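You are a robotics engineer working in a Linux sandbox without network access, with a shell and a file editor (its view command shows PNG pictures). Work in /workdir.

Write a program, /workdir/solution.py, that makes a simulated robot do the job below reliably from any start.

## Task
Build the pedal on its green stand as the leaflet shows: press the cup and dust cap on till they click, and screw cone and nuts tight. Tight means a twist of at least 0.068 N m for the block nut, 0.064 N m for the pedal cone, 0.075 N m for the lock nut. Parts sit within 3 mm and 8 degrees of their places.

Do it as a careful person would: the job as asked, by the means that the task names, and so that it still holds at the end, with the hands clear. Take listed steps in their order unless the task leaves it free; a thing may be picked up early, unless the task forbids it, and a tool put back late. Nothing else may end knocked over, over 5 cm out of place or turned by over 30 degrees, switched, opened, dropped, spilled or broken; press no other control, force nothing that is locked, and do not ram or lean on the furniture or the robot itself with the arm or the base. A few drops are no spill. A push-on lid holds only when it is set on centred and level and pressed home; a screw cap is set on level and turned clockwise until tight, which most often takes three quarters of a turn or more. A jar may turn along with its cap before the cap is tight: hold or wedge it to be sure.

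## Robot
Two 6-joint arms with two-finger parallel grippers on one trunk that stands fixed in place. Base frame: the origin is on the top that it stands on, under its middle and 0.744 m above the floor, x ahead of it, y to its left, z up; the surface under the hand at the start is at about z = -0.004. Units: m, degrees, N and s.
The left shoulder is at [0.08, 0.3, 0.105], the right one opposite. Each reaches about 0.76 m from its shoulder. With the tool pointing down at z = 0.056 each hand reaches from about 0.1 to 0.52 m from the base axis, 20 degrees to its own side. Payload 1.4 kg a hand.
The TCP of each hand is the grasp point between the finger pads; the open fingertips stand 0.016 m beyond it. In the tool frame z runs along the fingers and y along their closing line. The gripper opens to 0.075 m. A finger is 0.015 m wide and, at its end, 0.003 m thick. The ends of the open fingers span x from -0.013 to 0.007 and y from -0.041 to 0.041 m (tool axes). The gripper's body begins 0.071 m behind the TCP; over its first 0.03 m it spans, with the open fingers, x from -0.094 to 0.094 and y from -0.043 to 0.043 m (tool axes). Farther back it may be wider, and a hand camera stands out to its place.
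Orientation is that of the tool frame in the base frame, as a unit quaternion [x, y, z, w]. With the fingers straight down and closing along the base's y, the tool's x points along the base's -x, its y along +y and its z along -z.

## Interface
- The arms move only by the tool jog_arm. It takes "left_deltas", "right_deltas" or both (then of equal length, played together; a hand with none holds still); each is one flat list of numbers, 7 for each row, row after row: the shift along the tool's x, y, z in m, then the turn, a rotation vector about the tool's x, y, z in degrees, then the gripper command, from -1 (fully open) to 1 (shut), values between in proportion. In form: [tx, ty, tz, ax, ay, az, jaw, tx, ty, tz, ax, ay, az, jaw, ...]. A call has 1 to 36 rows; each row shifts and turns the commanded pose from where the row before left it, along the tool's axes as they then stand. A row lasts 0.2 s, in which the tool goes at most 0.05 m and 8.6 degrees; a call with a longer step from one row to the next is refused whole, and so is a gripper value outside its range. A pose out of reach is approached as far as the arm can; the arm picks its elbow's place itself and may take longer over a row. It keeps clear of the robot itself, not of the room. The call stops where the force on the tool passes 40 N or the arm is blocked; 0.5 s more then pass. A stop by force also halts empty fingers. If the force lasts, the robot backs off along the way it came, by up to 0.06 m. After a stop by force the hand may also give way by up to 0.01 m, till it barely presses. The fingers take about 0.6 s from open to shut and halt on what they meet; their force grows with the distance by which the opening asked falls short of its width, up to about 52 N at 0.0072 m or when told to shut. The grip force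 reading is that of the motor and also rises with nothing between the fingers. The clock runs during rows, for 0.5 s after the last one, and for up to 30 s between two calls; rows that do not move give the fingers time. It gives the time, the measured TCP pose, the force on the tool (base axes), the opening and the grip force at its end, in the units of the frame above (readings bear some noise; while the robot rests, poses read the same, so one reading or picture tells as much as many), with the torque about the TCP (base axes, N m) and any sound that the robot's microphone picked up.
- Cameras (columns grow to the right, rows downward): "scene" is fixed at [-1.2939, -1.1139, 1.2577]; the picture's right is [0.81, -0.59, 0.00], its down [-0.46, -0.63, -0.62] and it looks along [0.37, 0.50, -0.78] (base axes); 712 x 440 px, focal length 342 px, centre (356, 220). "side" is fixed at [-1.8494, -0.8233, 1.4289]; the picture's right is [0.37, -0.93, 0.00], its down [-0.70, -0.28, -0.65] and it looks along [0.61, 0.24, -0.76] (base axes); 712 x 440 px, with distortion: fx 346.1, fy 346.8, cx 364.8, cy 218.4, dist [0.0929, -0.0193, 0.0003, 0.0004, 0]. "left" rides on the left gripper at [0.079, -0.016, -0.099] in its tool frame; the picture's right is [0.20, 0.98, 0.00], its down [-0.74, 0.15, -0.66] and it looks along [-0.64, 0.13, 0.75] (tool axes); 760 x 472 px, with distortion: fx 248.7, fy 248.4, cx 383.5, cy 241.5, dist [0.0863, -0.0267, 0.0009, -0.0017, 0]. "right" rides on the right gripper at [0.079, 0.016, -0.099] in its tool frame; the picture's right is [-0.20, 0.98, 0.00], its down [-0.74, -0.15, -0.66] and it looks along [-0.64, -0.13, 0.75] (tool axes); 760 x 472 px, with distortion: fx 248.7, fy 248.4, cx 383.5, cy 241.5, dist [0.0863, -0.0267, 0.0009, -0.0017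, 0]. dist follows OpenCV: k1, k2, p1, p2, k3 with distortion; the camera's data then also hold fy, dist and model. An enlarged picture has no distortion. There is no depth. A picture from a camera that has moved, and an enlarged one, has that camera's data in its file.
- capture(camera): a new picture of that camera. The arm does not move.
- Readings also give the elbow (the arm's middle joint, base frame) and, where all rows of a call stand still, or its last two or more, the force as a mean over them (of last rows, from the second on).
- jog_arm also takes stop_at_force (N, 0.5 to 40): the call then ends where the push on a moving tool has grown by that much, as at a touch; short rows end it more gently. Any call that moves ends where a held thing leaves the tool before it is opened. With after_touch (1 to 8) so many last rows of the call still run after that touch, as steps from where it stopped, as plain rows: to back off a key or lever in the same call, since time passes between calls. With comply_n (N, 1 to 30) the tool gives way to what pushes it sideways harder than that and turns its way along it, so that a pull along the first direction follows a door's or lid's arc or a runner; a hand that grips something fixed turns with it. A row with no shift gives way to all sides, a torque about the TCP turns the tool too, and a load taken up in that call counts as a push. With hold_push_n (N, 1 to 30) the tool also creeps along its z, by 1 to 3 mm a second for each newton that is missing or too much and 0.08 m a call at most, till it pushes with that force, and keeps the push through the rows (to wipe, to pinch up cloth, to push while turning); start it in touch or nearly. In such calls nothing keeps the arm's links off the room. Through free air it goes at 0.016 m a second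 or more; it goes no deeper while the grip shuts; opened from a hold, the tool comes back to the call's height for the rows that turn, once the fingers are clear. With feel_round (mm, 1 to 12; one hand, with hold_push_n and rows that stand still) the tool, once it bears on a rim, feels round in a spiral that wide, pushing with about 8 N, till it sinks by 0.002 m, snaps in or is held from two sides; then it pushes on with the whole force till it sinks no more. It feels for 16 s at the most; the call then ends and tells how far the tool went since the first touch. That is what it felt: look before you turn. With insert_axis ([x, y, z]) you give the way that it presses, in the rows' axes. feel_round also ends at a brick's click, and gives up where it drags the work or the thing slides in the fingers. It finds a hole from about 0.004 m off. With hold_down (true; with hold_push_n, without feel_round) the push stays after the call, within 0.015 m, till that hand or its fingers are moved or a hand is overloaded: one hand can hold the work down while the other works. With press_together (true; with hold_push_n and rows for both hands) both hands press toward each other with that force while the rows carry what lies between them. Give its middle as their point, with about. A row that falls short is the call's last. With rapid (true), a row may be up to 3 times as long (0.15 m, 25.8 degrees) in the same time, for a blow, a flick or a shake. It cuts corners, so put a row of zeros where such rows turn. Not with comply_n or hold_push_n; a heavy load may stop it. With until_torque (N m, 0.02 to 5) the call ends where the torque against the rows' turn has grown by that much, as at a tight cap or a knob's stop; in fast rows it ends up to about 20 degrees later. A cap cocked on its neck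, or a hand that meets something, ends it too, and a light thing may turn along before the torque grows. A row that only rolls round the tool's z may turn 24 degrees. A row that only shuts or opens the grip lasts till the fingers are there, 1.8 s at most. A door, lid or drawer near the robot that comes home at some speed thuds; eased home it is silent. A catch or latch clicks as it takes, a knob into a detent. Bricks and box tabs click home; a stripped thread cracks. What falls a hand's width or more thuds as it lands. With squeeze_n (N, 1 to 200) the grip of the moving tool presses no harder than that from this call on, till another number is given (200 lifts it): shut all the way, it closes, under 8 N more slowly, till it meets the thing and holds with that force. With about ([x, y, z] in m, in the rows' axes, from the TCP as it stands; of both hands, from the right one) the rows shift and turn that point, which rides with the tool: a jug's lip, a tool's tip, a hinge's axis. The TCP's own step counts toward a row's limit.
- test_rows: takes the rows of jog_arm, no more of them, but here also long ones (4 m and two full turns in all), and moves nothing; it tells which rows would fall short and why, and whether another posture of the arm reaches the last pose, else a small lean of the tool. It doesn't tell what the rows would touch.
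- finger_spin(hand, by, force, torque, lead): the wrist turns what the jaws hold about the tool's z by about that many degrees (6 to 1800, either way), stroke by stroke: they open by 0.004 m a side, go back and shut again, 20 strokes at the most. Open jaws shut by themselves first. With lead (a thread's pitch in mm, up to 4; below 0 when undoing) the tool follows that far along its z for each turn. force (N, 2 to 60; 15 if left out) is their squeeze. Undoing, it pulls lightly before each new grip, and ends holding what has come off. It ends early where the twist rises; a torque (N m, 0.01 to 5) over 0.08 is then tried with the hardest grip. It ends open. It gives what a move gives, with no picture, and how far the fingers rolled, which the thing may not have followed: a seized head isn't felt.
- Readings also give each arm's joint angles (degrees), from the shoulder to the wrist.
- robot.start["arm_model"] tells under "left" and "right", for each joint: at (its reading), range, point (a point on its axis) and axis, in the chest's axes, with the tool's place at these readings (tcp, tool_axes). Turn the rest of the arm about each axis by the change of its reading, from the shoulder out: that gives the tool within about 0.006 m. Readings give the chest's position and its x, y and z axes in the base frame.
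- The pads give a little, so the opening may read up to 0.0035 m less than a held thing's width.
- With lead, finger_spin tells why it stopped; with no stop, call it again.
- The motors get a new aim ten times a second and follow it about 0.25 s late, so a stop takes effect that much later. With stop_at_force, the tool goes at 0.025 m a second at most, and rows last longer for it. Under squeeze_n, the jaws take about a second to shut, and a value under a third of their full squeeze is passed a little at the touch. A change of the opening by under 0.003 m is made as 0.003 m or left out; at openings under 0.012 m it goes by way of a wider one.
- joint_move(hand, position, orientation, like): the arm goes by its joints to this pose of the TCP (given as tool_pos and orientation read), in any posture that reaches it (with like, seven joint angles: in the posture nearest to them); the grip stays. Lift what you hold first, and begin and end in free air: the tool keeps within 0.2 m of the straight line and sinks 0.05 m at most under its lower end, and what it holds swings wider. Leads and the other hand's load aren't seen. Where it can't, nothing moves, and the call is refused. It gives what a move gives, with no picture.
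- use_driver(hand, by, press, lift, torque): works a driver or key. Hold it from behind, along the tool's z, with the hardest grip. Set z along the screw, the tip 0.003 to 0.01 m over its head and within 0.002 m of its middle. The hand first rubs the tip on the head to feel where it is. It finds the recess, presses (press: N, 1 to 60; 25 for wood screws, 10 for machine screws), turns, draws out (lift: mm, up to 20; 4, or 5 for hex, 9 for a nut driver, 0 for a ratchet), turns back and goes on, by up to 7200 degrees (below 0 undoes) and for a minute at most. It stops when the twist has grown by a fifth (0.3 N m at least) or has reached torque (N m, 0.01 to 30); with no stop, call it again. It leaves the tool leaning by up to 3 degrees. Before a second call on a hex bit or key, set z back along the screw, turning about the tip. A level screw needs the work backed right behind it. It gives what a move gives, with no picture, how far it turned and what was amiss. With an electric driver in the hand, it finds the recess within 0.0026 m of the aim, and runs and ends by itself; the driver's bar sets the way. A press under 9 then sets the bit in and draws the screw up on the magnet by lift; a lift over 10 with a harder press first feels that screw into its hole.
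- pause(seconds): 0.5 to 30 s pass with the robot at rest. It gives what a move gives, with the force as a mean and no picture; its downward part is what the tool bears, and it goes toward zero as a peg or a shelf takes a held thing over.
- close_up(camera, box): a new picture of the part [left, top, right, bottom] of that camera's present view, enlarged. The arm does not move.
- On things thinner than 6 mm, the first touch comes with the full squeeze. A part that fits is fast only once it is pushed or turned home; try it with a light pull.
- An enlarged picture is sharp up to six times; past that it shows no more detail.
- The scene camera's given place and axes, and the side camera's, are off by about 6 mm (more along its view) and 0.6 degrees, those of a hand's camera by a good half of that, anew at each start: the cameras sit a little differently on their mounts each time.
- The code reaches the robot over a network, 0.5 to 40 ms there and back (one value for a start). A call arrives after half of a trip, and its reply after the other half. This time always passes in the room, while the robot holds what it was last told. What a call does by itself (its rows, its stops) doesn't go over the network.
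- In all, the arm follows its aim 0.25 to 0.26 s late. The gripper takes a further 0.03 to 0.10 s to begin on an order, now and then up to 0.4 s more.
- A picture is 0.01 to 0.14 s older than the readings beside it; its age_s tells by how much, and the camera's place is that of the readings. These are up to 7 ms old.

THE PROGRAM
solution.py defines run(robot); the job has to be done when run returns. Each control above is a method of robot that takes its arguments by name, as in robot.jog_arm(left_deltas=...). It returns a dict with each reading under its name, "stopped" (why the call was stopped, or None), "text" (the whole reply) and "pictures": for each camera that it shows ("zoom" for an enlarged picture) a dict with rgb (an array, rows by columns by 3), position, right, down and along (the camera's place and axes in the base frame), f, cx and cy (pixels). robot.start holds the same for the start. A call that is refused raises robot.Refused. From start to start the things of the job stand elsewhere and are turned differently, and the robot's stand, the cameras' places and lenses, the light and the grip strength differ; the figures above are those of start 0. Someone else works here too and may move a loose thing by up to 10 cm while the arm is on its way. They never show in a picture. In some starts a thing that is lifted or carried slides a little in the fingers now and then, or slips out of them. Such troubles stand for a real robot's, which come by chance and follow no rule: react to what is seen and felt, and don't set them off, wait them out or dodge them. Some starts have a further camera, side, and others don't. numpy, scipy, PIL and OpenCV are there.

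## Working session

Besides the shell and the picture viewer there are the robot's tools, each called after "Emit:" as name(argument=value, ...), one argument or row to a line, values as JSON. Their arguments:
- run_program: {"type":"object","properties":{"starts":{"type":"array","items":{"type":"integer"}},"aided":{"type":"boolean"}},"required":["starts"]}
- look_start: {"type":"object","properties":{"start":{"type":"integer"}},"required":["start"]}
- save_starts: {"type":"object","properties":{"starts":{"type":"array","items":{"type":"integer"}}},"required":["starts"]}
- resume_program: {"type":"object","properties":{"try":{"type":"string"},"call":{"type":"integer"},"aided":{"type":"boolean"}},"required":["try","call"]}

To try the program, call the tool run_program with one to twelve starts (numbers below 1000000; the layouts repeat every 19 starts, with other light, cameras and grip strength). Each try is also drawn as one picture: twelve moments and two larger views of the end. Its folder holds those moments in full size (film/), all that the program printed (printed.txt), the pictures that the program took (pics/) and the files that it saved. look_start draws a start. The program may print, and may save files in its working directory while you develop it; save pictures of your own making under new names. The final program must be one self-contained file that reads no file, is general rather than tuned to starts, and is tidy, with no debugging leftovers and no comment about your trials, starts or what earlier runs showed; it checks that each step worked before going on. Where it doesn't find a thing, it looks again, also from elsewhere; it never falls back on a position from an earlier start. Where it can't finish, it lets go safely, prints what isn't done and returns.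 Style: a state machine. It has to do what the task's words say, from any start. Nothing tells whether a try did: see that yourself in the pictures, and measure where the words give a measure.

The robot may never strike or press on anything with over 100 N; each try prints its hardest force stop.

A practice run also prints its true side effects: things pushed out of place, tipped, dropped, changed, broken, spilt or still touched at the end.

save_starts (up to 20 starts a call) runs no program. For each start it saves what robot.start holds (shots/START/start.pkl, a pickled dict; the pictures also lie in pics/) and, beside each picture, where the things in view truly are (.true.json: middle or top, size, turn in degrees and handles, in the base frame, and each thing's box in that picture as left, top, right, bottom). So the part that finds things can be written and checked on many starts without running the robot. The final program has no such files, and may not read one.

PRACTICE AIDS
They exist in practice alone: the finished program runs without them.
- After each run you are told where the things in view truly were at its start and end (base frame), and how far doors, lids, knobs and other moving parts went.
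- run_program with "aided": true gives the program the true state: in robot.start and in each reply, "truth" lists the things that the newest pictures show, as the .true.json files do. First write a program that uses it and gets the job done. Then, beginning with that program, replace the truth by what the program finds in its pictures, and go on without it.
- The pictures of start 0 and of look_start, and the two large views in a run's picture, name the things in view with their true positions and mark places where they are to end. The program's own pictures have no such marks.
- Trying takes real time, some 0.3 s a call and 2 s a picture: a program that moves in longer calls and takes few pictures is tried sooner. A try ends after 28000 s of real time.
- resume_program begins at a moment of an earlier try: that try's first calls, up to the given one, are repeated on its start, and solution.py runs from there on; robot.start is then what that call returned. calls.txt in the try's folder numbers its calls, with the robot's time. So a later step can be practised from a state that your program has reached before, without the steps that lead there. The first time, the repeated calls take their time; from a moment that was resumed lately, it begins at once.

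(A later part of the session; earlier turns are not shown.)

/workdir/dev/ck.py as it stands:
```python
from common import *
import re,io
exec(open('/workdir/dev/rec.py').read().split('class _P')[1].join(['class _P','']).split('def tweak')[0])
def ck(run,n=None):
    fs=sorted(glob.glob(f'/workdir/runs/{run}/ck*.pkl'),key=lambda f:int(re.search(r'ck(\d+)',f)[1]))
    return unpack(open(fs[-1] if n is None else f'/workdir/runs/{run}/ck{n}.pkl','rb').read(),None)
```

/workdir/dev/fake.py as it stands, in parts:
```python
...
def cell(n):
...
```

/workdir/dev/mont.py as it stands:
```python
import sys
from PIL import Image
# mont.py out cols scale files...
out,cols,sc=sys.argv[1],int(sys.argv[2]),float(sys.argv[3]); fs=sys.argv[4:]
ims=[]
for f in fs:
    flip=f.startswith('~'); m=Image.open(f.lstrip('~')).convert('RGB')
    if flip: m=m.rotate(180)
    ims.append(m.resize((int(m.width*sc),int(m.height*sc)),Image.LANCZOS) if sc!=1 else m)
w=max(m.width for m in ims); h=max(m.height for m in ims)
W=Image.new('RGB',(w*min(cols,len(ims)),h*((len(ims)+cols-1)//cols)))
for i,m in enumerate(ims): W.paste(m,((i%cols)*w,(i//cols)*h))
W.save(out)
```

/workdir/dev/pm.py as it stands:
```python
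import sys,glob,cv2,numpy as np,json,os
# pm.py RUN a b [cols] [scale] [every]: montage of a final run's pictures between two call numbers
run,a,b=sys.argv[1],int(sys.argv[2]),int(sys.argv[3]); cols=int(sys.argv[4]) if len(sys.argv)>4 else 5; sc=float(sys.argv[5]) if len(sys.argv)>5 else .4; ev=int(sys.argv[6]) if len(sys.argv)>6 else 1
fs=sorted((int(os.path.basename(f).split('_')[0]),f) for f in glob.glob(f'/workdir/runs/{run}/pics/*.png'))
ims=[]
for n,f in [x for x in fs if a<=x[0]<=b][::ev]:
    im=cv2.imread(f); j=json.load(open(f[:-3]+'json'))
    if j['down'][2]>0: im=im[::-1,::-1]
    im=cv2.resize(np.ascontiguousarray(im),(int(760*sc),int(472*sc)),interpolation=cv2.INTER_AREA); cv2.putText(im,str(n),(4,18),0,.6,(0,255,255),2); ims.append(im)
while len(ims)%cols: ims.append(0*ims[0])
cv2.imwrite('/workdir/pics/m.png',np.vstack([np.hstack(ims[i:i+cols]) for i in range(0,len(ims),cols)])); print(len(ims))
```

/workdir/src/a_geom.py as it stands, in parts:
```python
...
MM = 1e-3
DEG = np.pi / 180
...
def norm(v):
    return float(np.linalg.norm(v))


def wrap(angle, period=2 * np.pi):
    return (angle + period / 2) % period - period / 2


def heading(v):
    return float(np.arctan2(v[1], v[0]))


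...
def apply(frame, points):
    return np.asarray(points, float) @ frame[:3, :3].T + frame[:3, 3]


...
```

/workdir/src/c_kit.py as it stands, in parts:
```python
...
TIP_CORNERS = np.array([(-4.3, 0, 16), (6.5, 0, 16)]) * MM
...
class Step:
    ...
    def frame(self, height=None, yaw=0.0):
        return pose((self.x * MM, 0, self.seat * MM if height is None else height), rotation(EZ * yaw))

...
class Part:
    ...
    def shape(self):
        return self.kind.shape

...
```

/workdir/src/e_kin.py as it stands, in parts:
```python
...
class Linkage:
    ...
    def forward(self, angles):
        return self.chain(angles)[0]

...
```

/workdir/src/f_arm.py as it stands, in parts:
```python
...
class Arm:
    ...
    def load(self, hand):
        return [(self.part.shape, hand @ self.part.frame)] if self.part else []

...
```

View /workdir/pics/m.png

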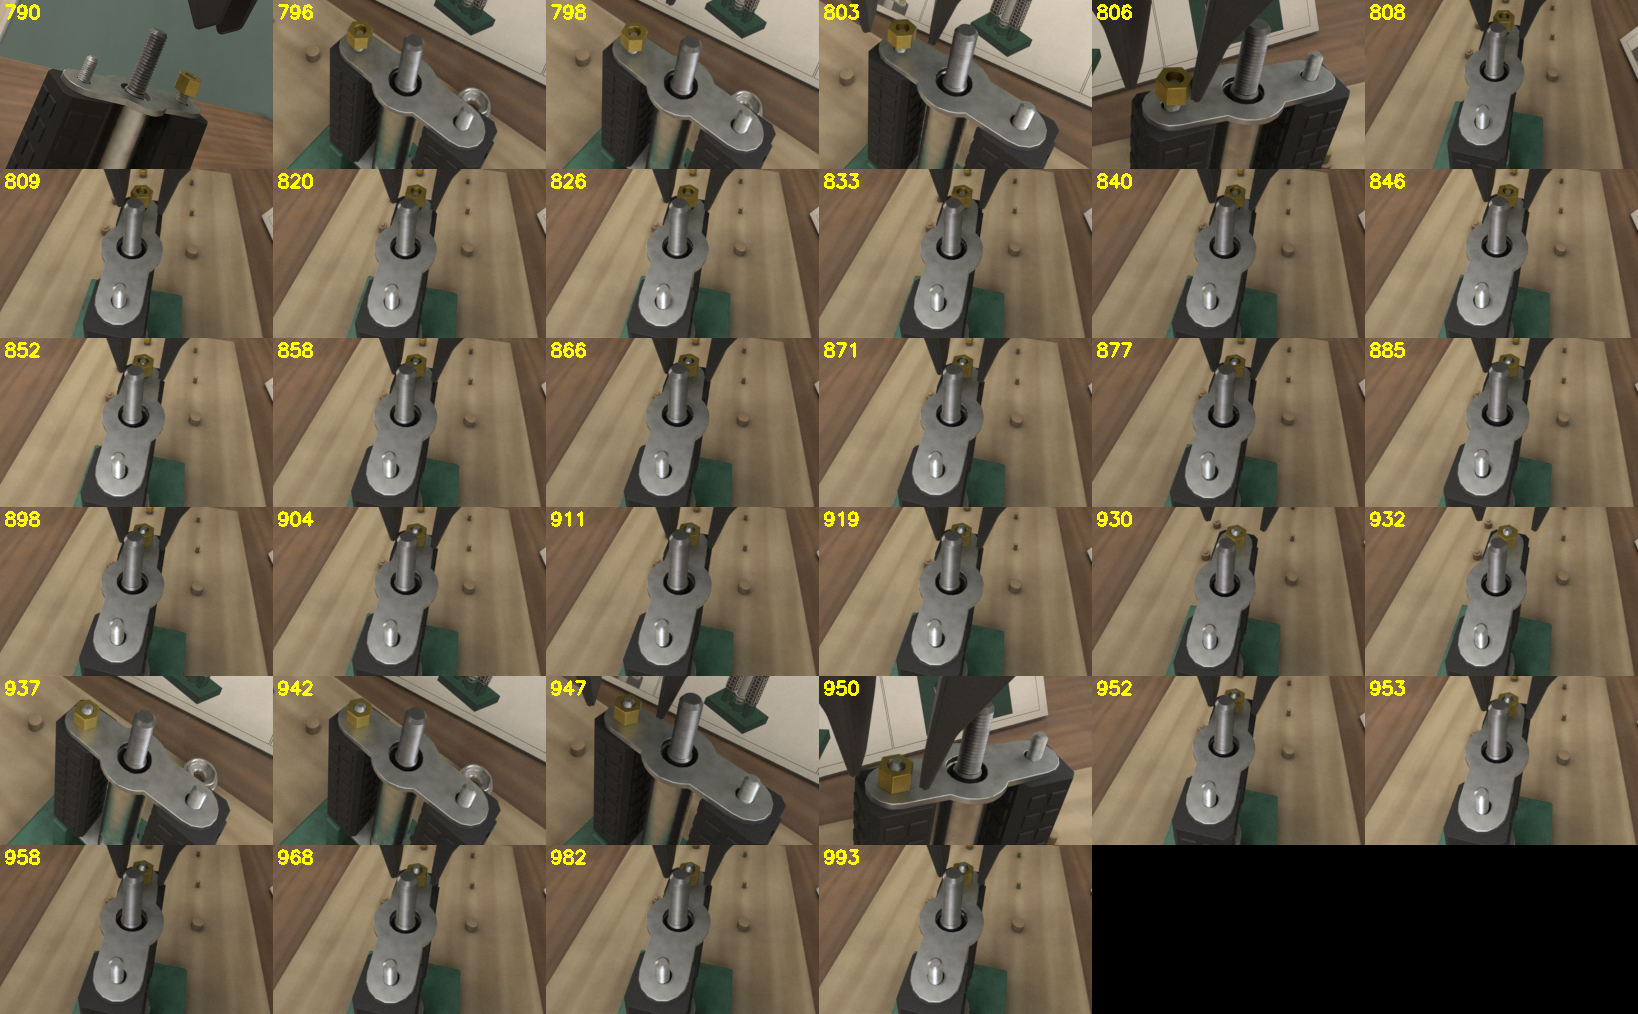

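```bash
cd /workdir; python3 dev/pm.py 036_start229 1000 1150 6 0.36; cp pics/m.png pics/m1.png; sed -n 1150,1400p runs/036_start229/calls.txt | awk '{printf "%s%s ", ($4=="close_up"||$4=="joint_move")?$1:"", substr($4,1,1) ($4=="joint_move"?"M":"")}'; python3 dev/pm.py 036_start229 1300 1500 6 0.36
```

```text
36
j j j j j j j 1157c j j j j j j j 1165c j j j j j j j 1173c j j j j j j j 1181c j j j j j j j 1189c j j j j j j j 1197c j j j j j j j 1205c j 1207c j j j j j j j j j j 1218c j 1220c j j j j j j j j j j 1231c j 1233c j j j j j p j j j j j 1245c j 1247c j j j j j j p j p j p p j j j j 1264c p 1266c j 1268c j j j j j p p j j p p j j p j 1284c j t 1287jM j 1289c t j j j j j 1296c t j j 1300c j j 1303c j 1305c 1306c p 1308c 1309c p j j p j t j 1317c t j 1320c 1321c j t j 1325c j j j 1329c t j 1332c j j 1335c j 1337c 1338c j 1340c j j j j j p p j j 1350c j 1352c j j j p p j j j t j 1363c j t j 1367c j t j 1371c t j j j 1376c j j j j j j 1383c j j j j j j 1390c j j j j j j 1397c j j j 48
```

View /workdir/pics/m1.png

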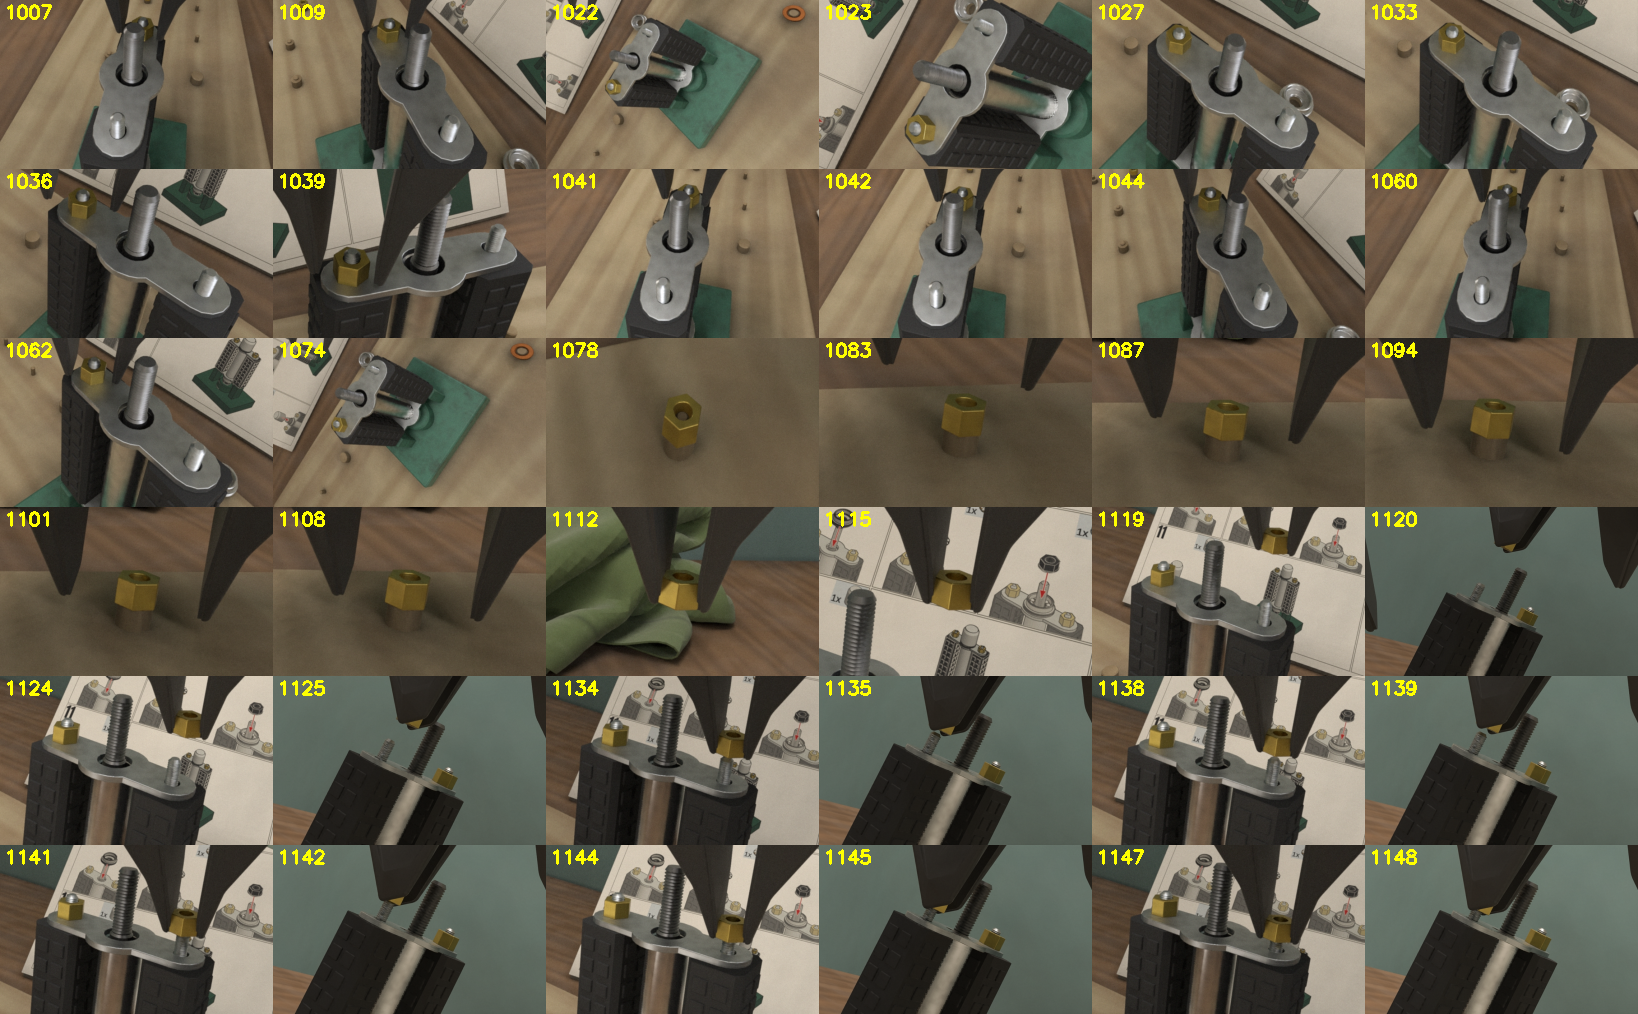

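View /workdir/pics/m.png

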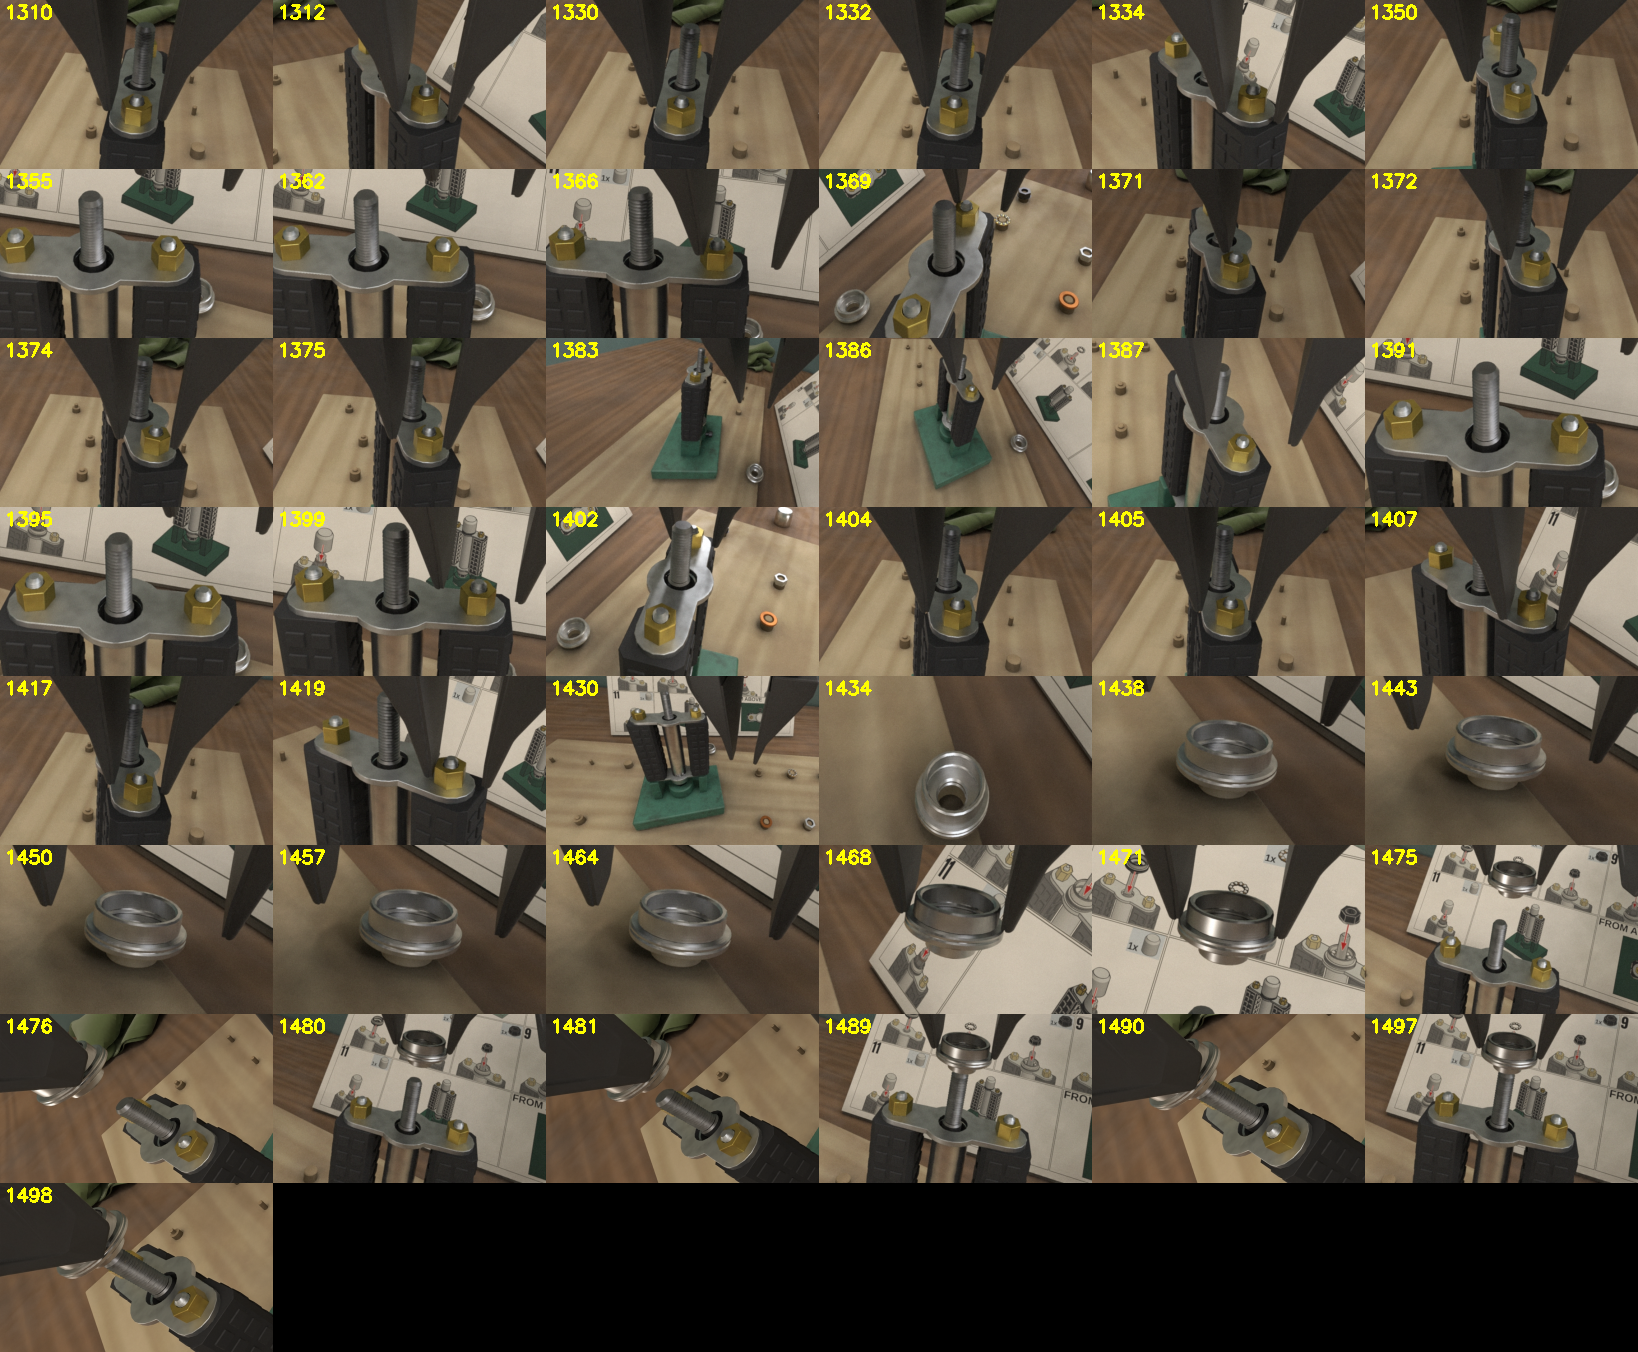

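```bash
cd /workdir; python3 - <<'E'
import glob,json,os,numpy as np
fs=sorted((int(os.path.basename(f).split('_')[0]),f) for f in glob.glob('runs/036_start221/pics/*.json'))
B=np.array([.808,.02,.039]); out=[]
for n,f in fs:
    j=json.load(open(f)); d=B-j['position']; z=d@j['along']
    u,v=j['f']*d@j['right']/z+j['cx'],j['f']*d@j['down']/z+j['cy']
    if z>0 and -100<u<860 and -100<v<572 and np.linalg.norm(d)<.36: out.append('%d%s:%d'%(n,'z' if 'zoom' in f else f.split('_')[-1][0],1000*np.linalg.norm(d)))
print(len(fs),' '.join(out))
E
grep -n joint_move runs/036_start221/calls.txt | tr '\n' ';'
```

```text
1024 168r:358 171z:358 175r:296 228l:304 244l:324 334r:299 347l:336 382l:321 608z:296 616z:292 623z:292 631z:292 638z:291 642z:327 856l:350 861z:350 862z:350 892r:300 1067l:337 1176l:336 1198r:299 1203r:342 1204z:342 1325r:336 1341l:300 1461l:337 1502r:354 1540l:323 1626r:342 1627z:342 1641l:303 1797l:337 1958l:336 2026l:324 2108r:341 2124l:304 2138l:337 2143l:324 2144z:324 2156l:303 2167r:351 2250l:338 2268r:302 2387l:339 2390l:324 2415r:301 2496l:336 2501r:358 2528r:299 2540l:322 2631l:337 2644r:299 2659l:324 2751l:337 2793l:326
2:2 2.5 s joint_move;4:4 4.8 s joint_move;593:593 1140.2 s joint_move;652:652 1206.5 s joint_move;
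```

```bash
cd /workdir; sed -i 's/^run,a,b=.*$/run=sys.argv[1]; R=[tuple(map(int,(x+"-"+x).split("-")[:2])) for x in sys.argv[2].split(",")]; cols=int(sys.argv[3]); sc=float(sys.argv[4]); ev=1/; s/if a<=x\[0\]<=b/if any(a<=x[0]<=b for a,b in R)/' dev/pm.py; python3 dev/pm.py 036_start221 168-175,850-870,1198-1204,1626-1627,2124,2143-2167 6 0.36; cp pics/m.png pics/m1.png;  python3 dev/pm.py 036_start221 638-740 6 0.3
```

```text
36
30
```

View /workdir/pics/m1.png

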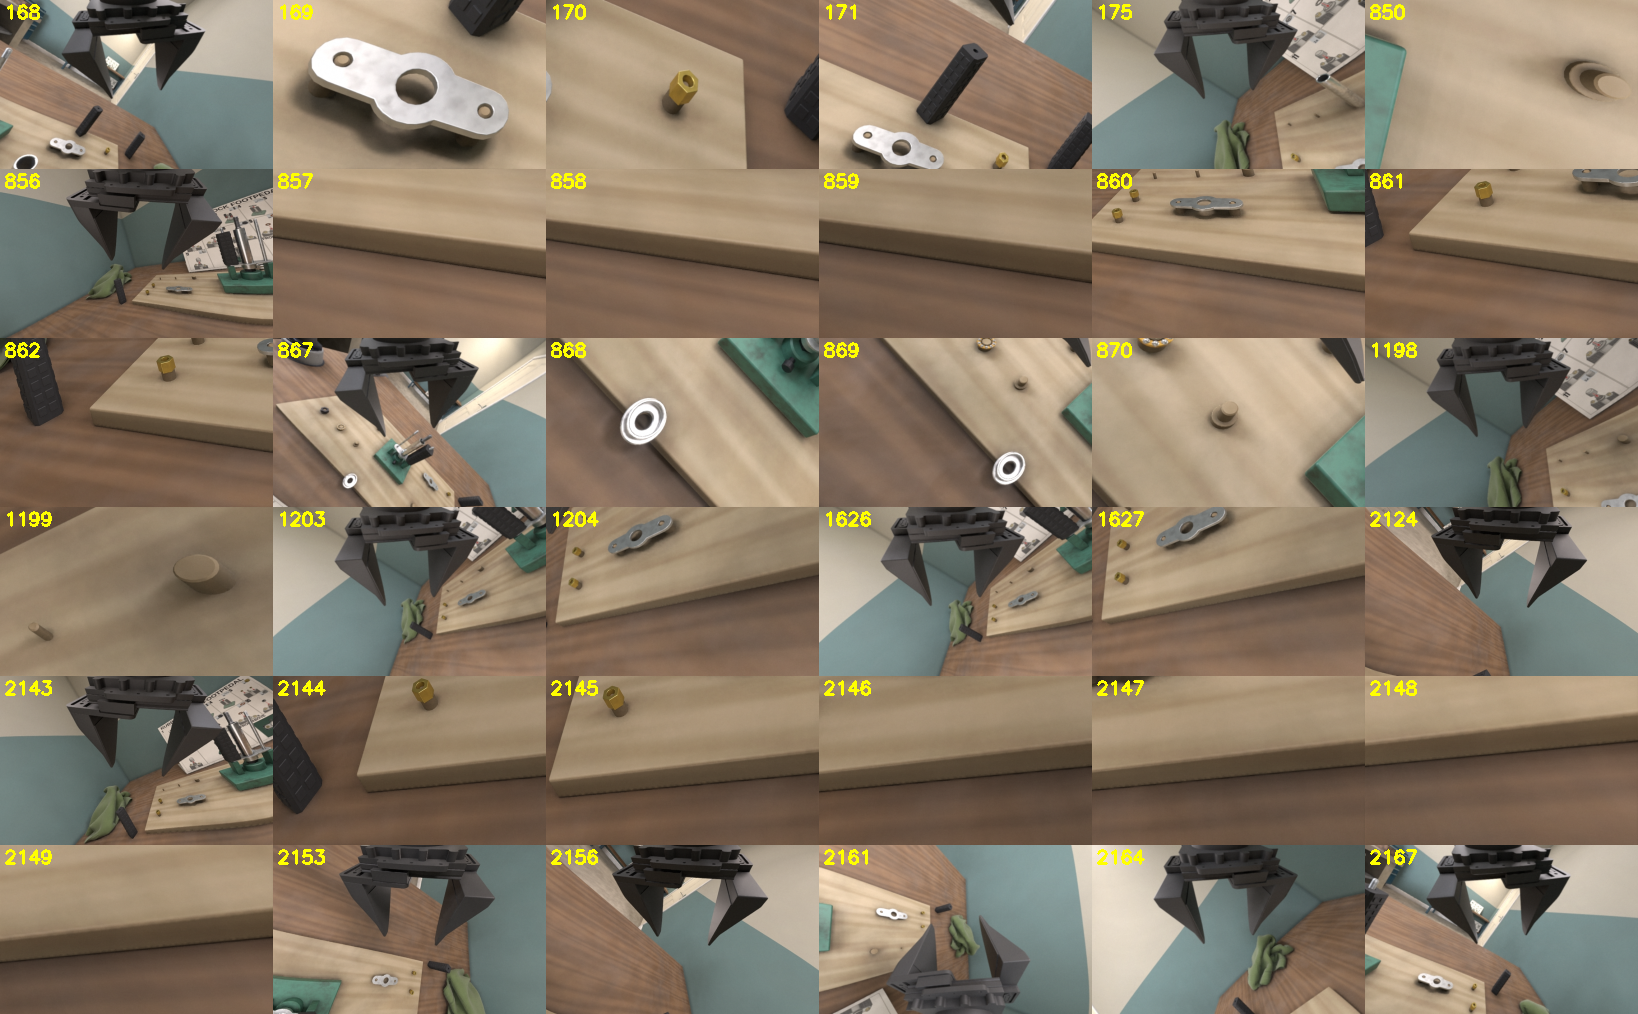

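```bash
cd /workdir/dev; cat far.py fake.py plans.py | cut -c1-260; export PYTHONPATH=.:$PYTHONPATH; python3 far.py 221 69 31 55 226 217 2>&1 | cut -c1-300
```

```text
from fake import *
for n in map(int,sys.argv[1:]):
    try: c=cell(n)
    except KeyError as e: print(n,'no',e); continue
    lf=c.backdrop[0][1]
    print(n,'L%d'%(n%19),'feet',[(a.foot/MM).round().tolist() for a in c.arms],'trunk %.0f'%(heading(c.trunk_axes[:,0])/DEG),'leaf',(lf[:2,3]/MM).round(),round(heading(lf[:3,0])/DEG))
    print('    ',' '.join('%s%s:%d'%(p.kind.name.split()[-1][:4],'(%d,%d,t%d)'%(*apply(p.frame,p.shape.middle)[:2]/MM,np.arccos(np.clip(p.frame[2,2],-1,1))/DEG) if p.kind in(BLOCK,CUP,CAP) else '',min(norm((apply(p.frame,p.shape.middle)-a.foot)[:2]) for a in c
"""truth of saved starts, and a cell without a robot for planner tests"""
from common import *
import json,glob
class R:
    Refused=ValueError
    def __init__(s,n): s.start=pickle.load(open(f'/workdir/shots/{n}/start.pkl','rb'))
def truth(n):
    out=[]
    for f in sorted(glob.glob(f'/workdir/shots/{n}/pics/*.true.json')):
        for t in json.load(open(f))['things']:
            if not any(u['name']==t['name'] and u['centre']==t['centre'] for u in out): out.append(t)
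    return out
NAMES={'barrel':'chrome barrel','cup':'pedal cup','cone':'pedal cone','washer':'copper washer'}
KINDS=list(dict.fromkeys(s.kind for s in STEPS))
def layout(n):
    """base in the board frame, leaflet, part frames in the order of STEPS"""
    th=truth(n); by={t['name']:t for t in th}; base=inverse(truthpose(by['pedal stand'])); F={}
    for k in KINDS:
        T=[t for t in th if t['name']==NAMES.get(k.name,k.name)] if k in(BLOCK,CUP,CAP) else []; st=[s for s in STEPS if s.kind is k]
        for s,t in zip(st,T):
            R=base[:3,:3]@rotation(EZ*t['yaw']*DEG)@rotation(EX*t['tilt']*DEG)
            f=pose(apply(base,t['centre'])-R@k.shape.middle,R); low=apply(f,k.shape.corners)[:,2].min()
            F[s]=shifted(f,EZ*(min((0,-.012,.004),key=lambda z:abs(z-low)+(z>0)*.002)-low))
        for s in st[len(T):]: F[s]=pose(np.array(s.peg)*MM)
    return base,base@truthpose(by['leaflet']),[F[s] for s in STEPS]
def cell(n):
    c=Cell(R(n)); base,leaflet,F=layout(n); c.backdrop=[(LEAFLET,leaflet),(WALL,HERE)]
    for p,f in zip(c.parts,F): p.frame,p.doubt=f,spread(.002,.01)
    for a in c.arms:
        a.real=a.drawn=a.told.bent(np.zeros((7,6)),base); a.angles=a.PARKED; a.adrift=False
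        def drive(path,free=True,a=a): a.angles=path[-1]
        a.drive=drive
    return c
"""plans.py n..: planners alone on the saved layouts"""
from fake import *
def lean(g): return round(np.degrees(np.arctan2(-g.frame[0,2],-g.frame[2,2])))
for n in map(int,sys.argv[1:]):
    c=cell(n); P=Planner(c); out=[]
    for s in STEPS:
        t=time.time(); parts=[p for p in c.parts if p.kind is s.kind and not p.step]; b=P.building(parts[0],s); txt=''
        P.daring=False; p,d=P.fetching(parts,b)
        if d is None: P.daring=True; txt+='!'; p,d=P.fetching(parts,b)
        for k in range(4):
            if d is None: txt+='NOPICK'; break
            txt+='%s%d(%.1f)'%(d.arm.side[0],lean(d.grip),d.cost)+('[t%d s%d e%d x%d]'%(d.grip.band.turns[0],d.skew/DEG,d.below[2]/DEG,d.grip.band.x) if P.daring else ''); a=d.arm; g=upright_grip(p.kind,d.grip); p.pass_to(a,g.frame); p.band=g.band
            if P.delivering(p,s): break
            m=P.handing(a,p,grip_of(p),b)
            if m: txt+=' H>'; d=m[1]; continue
            e=P.setting_down(a,p,grip_of(p),b); txt+=' S>' if e else ' s>'; e=e or P.setting_down(a,p,grip_of(p))
            if e is None: txt+='NOSET'; break
            p.pass_to(None,e.place); p,d=P.fetching([p],b)
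        else: txt+='LOOP'
        p.pass_to(None,s.frame(s.rest*MM)); p.step=s
        if s.fixing=='screw': d,span=P.turning(p); txt+=' T:'+('NONE' if d is None else '%s%d/%d'%(d.arm.side[0],lean(d.grip),span/DEG+.5))
        if s.fixing=='press': d=P.pressing(p); txt+=' P:'+('NONE' if d is None else '%s%d'%(d.arm.side[0],lean(d.grip)))
        p.frame=s.frame(); t=time.time()-t; out.append('%s %s%s'%(s.kind.name.split()[-1],txt,' %.0fs'%t if t>15 else ''))
    print(n,' | '.join(out),flush=True)
221 L12 feet [[434.0, -343.0, 53.0], [402.0, 256.0, 53.0]] trunk -177 leaf [ 55. 274.] 9
     barr:556 bloc(-161,-98,t0):642 bloc(-328,-102,t0):798 plat:629 nut:720 nut:699 cup(51,108,t0):380 cage:310 cone:268 wash:416 nut:376 cap(309,-60,t0):307
69 L12 feet [[433.0, -343.0, 57.0], [402.0, 256.0, 57.0]] trunk -177 leaf [  5. 301.] 0
     barr:556 bloc(-161,-98,t0):642 bloc(-328,-102,t0):798 plat:628 nut:720 nut:699 cup(51,108,t0):380 cage:310 cone:268 wash:416 nut:376 cap(309,-60,t0):307
31 L12 feet [[434.0, -343.0, 54.0], [402.0, 257.0, 54.0]] trunk -177 leaf [ 63. 266.] 12
     barr:556 bloc(-161,-98,t0):642 bloc(-328,-102,t0):798 plat:629 nut:720 nut:699 cup(51,108,t0):380 cage:310 cone:268 wash:416 nut:376 cap(309,-60,t0):307
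55 L17 feet [[354.0, -327.0, 54.0], [458.0, 264.0, 54.0]] trunk 170 leaf [160. 211.] 58
     barr:601 bloc(-152,-13,t90):595 bloc(-313,-18,t0):734 plat:577 nut:646 nut:668 cup(49,91,t26):442 cage:358 cone:312 wash:376 nut:340 cap(230,-40,t0):312
226 L17 feet [[365.0, -309.0, 56.0], [449.0, 286.0, 56.0]] trunk 172 leaf [113. 247.] 33
     barr:599 bloc(-154,14,t90):612 bloc(-311,-23,t0):734 plat:578 nut:650 nut:670 cup(76,108,t179):412 cage:365 cone:321 wash:370 nut:332 cap(230,-40,t0):300
217 L8 feet [[352.0, -311.0, 54.0], [477.0, 276.0, 54.0]] trunk 168 leaf [-54. 243.] -1
     barr:590 bloc(-183,3,t0):620 bloc(-326,-48,t90):727 plat:567 nut:639 nut:659 cup(109,50,t0):430 cage:381 cone:334 wash:363 nut:326 cap(304,52,t0):281
```

```bash
cd /workdir/dev; export PYTHONPATH=.:$PYTHONPATH; cat > /tmp/r.py <<'E'
from fake import *
from scipy.optimize import minimize
c=cell(221); a=c.arms[0]; print(a.told.limits/DEG, a.told.points, np.linalg.norm(np.diff(a.told.points,axis=0),axis=1))
b=c.parts[2]; m=apply(b.frame,b.shape.middle); print(m/MM, [ (norm((m-x.foot)[:2])/MM, wrap(heading(b.frame[:3,0])-heading(m-x.foot),np.pi/2)/DEG) for x in c.arms])
for z in (0.02,0.055):
  for j3 in (12,17,22,27,32,40):
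    def tip(x): 
        h=a.real.forward(np.array([0,x[0],j3,x[1],90,0])*DEG); return apply(h,TIP_CORNERS[1])-a.foot*(1,1,0),h
    r=minimize(lambda x:-norm(tip(x)[0][:2])+1000*(tip(x)[0][2]-z)**2,[80,0],method='Nelder-Mead')
    t,h=tip(r.x); print(z,j3,r.x.round(1),round(norm(t[:2])/MM,1),round(t[2]/MM),'lean',round(np.degrees(np.arccos(-h[2,2]))))
E
python3 /tmp/r.py; python3 - <<'E'
import sys; sys.path.insert(0,'/workdir/dev')
from ck import *
import glob,re
for run in sorted(glob.glob('/workdir/runs/03[13]_*')):
    ns=sorted(int(re.findall(r'ck(\d+)',f)[0]) for f in glob.glob(run+'/ck*.pkl'))
    try: j=ck(run.split('/')[-1],ns[-1])
    except Exception as e: print(run,e); continue
    print(run[-8:],[round(1000*(norm((a.real.forward(np.array([0,87,15,-5,90,0])*DEG)[:3,3]-a.foot)[:2])-norm((a.told.forward(np.array([0,87,15,-5,90,0])*DEG)[:3,3]-a.told.points[0])[:2]))) for a in j.cell.arms],end='; ')
E
```

```text
[[-148.  173.]
 [ -88.  118.]
 [   2.  175.]
 [ -88.   88.]
 [   2.  178.]
 [-118.  118.]] [[0.06 0.3  0.06]
 [0.08 0.3  0.11]
 [0.19 0.3  0.34]
 [0.44 0.3  0.36]
 [0.48 0.3  0.28]
 [0.44 0.3  0.25]] [0.05 0.26 0.25 0.08 0.05]
[-328.1  -102.31   28.  ] [(798.6889256775756, -9.477539641466365), (813.5748275358573, 36.83839836404926)]
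0.02 12 [ 96.3 -24. ] 793.8 20 lean 96
0.02 17 [ 93.9 -26.6] 793.7 20 lean 96
0.02 22 [ 91.5 -29.1] 792.6 20 lean 96
0.02 27 [ 89.  -31.7] 790.4 20 lean 96
0.02 32 [ 86.6 -34.2] 787.3 20 lean 96
0.02 40 [ 82.7 -38.3] 780.4 20 lean 96
0.055 12 [ 93.7 -24. ] 796.4 55 lean 98
0.055 17 [ 91.3 -26.6] 796.2 55 lean 98
0.055 22 [ 88.9 -29.1] 795.1 55 lean 98
0.055 27 [ 86.4 -31.7] 793.0 55 lean 98
0.055 32 [ 84.  -34.2] 789.9 55 lean 98
0.055 40 [ 80.1 -38.3] 783.0 55 lean 98
start190 [-8, -2]; start191 [-9, -5]; start192 [-10, -5]; start194 [-10, 0]; start195 [-6, -6]; start196 [6, -7]; start197 [-5, -10]; start198 [-13, -7]; start199 [-6, -12]; start200 [-5, -6]; start201 [-4, -12]; start204 [-5, 3]; start205 [-4, -3]; start206 [-5, -11]; start208 [-9, -11]; start209 [-5, -3]; start210 [-9, -6]; start211 [-11, -7]; start212 [-3, -6]; start213 [-8, -7]; start214 [-10, -9]; start215 [6, -4]; start216 [-7, -6]; start217 [-16, -7]; 
```

```bash
cd /workdir/dev; export PYTHONPATH=.:$PYTHONPATH OMP_NUM_THREADS=1 OPENBLAS_NUM_THREADS=1; (timeout 560 python3 plans.py 221 > /tmp/p1.txt 2>&1 & timeout 560 python3 plans.py 55 > /tmp/p2.txt 2>&1; wait); cat /tmp/p1.txt /tmp/p2.txt; cd ..; python3 dev/mont.py pics/m.png 2 0.8 ~shots/55/pics/000_right.png shots/55/pics/000_scene.png
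```

```text
221 barrel r50(0.7) | block l60(2.4) | block !NOPICK 67s | plate !r42(3.2)[t0 s0 e47 x-21] | nut !NOPICK T:r45/35 61s | nut !NOPICK T:r45/120 43s | cup r42(0.1) P:r36 | cage r35(0.6) | cone l50(0.7) T:r45/120 | washer r35(0.3) | nut r35(0.1) T:r45/110 | cap r42(1.2) P:r36
```

View /workdir/pics/m.png

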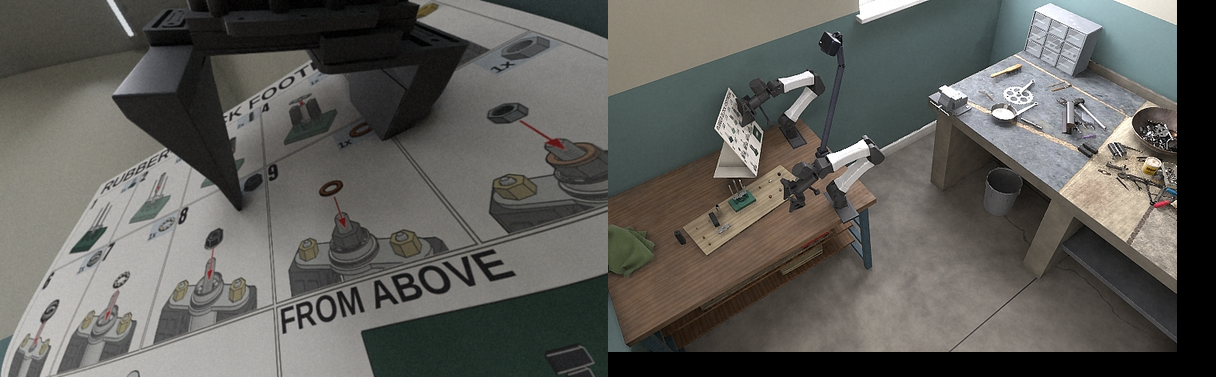

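```bash
cd /workdir/dev; export PYTHONPATH=.:$PYTHONPATH; cat tq.py | cut -c1-250; python3 tq.py '033*' 2>&1 | cut -c1-420
```

```text
"""tq.py GLOB: per screwing: idle twist, the proofs' twists, last height, strokes; per press: force at snap"""
import sys,glob,re,numpy as np
for d in sorted(glob.glob('/workdir/runs/'+sys.argv[1])):
    out=[]; T=[]; z=0; n=0; f=None; W=[]
    for l in open(d+'/log.txt'):
        if l.startswith('  turned'): T.append(float(l.split()[-1]))
        elif l.startswith('  shut'): n+=1
        elif l.startswith('  at ['): z=float(l[6:l.index(']')].split()[2])
        elif l.startswith('  push'): p=int(l.split()[1]); f=p if f=='s' else f
        elif 'snap' in l or 'click' in l: f='s'
        elif 'crack' in l or 'thud' in l: out.append(l.strip()[-22:])
        elif 'NEXT_STEP' in l:
            if T: out.append('%.2f>%s z%.1f n%d'%(np.median(T),'/'.join('%.0f'%(100*t) for t in sorted(T)[-2:]),z,n))
            elif f: out.append('snap%s'%f)
            elif 'cup' in l or 'cap' in l: out.append('NOSNAP')
            T=[]; n=0; f=None
    print(d.split('start')[1],' | '.join(out).replace('0.','.'))
205 .09>23/24 z138.9 n20 | .09>21/24 z138.5 n20 | snap28 | .10>22/24 z144.6 n20 | .11>26/27 z156.1 n20 | snap16
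206 .11>23/26 z138.5 n25 | .12>23/24 z138.5 n22 | snap28 | .11>30/33 z144.6 n20 | .11>24/24 z156.3 n20 | snap24
208 .10>22/23 z138.6 n20 | .10>22/24 z138.0 n26 | snap44 | .10>29/33 z144.5 n20 | .12>27/27 z156.4 n20 | snap24
209 
210 .10>24/26 z138.5 n19 | .11>24/26 z138.6 n18 | snap28 | .11>28/29 z144.5 n20 | .11>28/28 z156.0 n20 | snap20
211 .08>28/28 z138.6 n14 | .08>26/26 z138.2 n14 | snap28 | .08>30/34 z144.3 n16 | .09>25/29 z156.2 n20 | snap16
212 .09>21/32 z138.5 n21 | .10>24/25 z137.6 n21 | snap24 | .10>23/25 z144.2 n20 | .11>26/28 z156.1 n20 | snap20
213 .09>29/29 z138.0 n17 | .08>23/25 z138.6 n16 | snap24 | .08>27/30 z144.6 n20 | .09>24/26 z155.9 n20 | snap16
214 .10>21/22 z138.1 n19 | .10>24/25 z137.9 n16 | snap24 | .11>25/27 z144.1 n19 | .11>25/27 z155.8 n19 | snap20
215 .10>23/26 z138.4 n20 | .10>22/27 z138.6 n29 | snap20 | .10>23/33 z144.6 n19 | .11>22/27 z156.3 n19 | snap16
216 .11>25/26 z138.6 n36 | .09>23/24 z138.6 n28 | snap20 | .09>26/30 z144.4 n20 | .08>22/24 z156.2 n19 | snap24
217 .11>22/24 z138.2 n43 | .13>24/24 z139.1 n30 | snap24 | .11>32/35 z144.0 n25 | .12>29/29 z155.9 n27 | snap16
```

```bash
cd /workdir/dev; cat > ts.py <<'E'
"""ts.py GLOB: the last strokes of each screwing: grip force/width then twists"""
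import sys,glob,numpy as np
for d in sorted(glob.glob('/workdir/runs/'+sys.argv[1])):
    S=[];k=0
    for l in open(d+'/log.txt'):
        w=l.split()
        if l.startswith('  shut'): S.append(['%s°%.0fN:'%(w[1],float(w[3]))])
        elif l.startswith('  turned'): S[-1].append('%.0f'%(100*float(w[-1])))
        elif l.startswith('  turning'): S.append(['['+w[1][0]+'%.0f/%.0f]'%(float(w[3]),float(w[5]))]); first=S[-1]
        elif 'NEXT_STEP' in l and S:
            k+=1
            if k<=int(sys.argv[2]): print(d[-3:],first[0],' | '.join(' '.join(s) for s in S[-4:]))
            S=[]
E
python3 ts.py '033*' 2
```

```text
205 [l21/135] 143°31N: 9 11 10 10 10 12 | 143°33N: 8 7 6 6 14 19 | 150°33N: 15 17 19 24 | 132°31N: 19 23
205 [l21/140] 154°24N: 12 | 135°30N: 7 6 7 11 7 15 | 137°32N: 24 | 121°33N: 20 21
206 [l28/120] 87°29N: 20 14 7 21 15 | 86°31N: 23 | 76°33N: 21 10 11 20 | 65°35N: 22 15 6 26
206 [l21/110] 65°30N: 15 8 13 | 65°30N: 20 14 23 | 68°29N: 21 22 13 | 100°29N: 22 15 7 24
208 [l28/135] 102°32N: 13 8 12 8 9 10 | 102°28N: 9 8 12 14 13 19 | 109°33N: 18 21 23 | 117°33N: 20 22 22
208 [l21/115] 54°33N: 11 14 18 | 55°33N: 10 16 20 | 68°25N: 20 22 | 107°31N: 21 24
210 [l21/145] 93°27N: 8 10 9 10 9 21 | 98°29N: 20 20 24 | 101°30N: 21 18 6 22 21 8 | 81°32N: 26
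210 [l14/145] 88°28N: 11 12 9 11 9 10 | 89°28N: 10 9 8 15 22 22 | 92°28N: 16 20 26 | 95°31N: 24
211 [l21/170] 184°14N: 6 | 184°13N: 3 | 137°31N: 16 11 28 | 148°31N: 28
211 [l21/170] 174°15N: 8 | 127°31N: 8 8 11 6 6 2 | 126°30N: 8 5 13 11 19 26 | 131°32N: 26
212 [l21/135] 101°34N: 8 10 8 12 11 17 | 104°34N: 21 | 88°30N: 18 14 18 18 9 | 85°36N: 32
212 [l14/125] 111°32N: 10 11 6 9 17 20 | 111°32N: 18 19 19 25 | 94°32N: 21 19 8 20 17 | 72°32N: 24
213 [l21/155] 126°22N: 8 | 117°37N: 12 8 12 6 9 7 6 | 93°38N: 12 19 29 | 97°37N: 29
213 [l14/150] 116°14N: 8 | 116°21N: 6 | 116°33N: 10 15 17 23 | 106°34N: 14 25
214 [l21/140] 155°14N: 9 | 135°30N: 10 11 12 10 11 7 | 135°32N: 10 7 11 16 21 | 155°31N: 22
214 [l21/155] 152°31N: 7 7 10 11 9 12 10 | 130°32N: 8 11 9 11 9 6 | 130°29N: 9 7 12 13 13 24 | 135°31N: 25
215 [l28/115] 114°12N: 9 | 114°29N: 12 6 13 12 11 10 | 60°28N: 21 23 | 91°30N: 26
215 [l21/85] 55°28N: 12 11 | 74°29N: 9 9 15 | 74°29N: 19 22 | 99°29N: 27
216 [l21/145] 131°27N: 20 8 12 19 4 17 | 131°33N: 18 14 9 21 10 15 | 131°34N: 24 | 131°43N: 26
216 [l21/150] 133°31N: 17 9 21 22 4 22 | 133°30N: 21 8 21 20 3 22 | 133°31N: 19 8 22 18 3 24 | 133°35N: 22 11 23
217 [l45/45] 122°25N: 14 11 | 122°25N: 13 15 | 122°25N: 22 | 113°28N: 24
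217 [l36/130] 176°29N: 22 15 12 22 9 | 174°29N: 21 17 14 18 13 | 172°29N: 22 13 11 20 12 | 170°33N: 23
```

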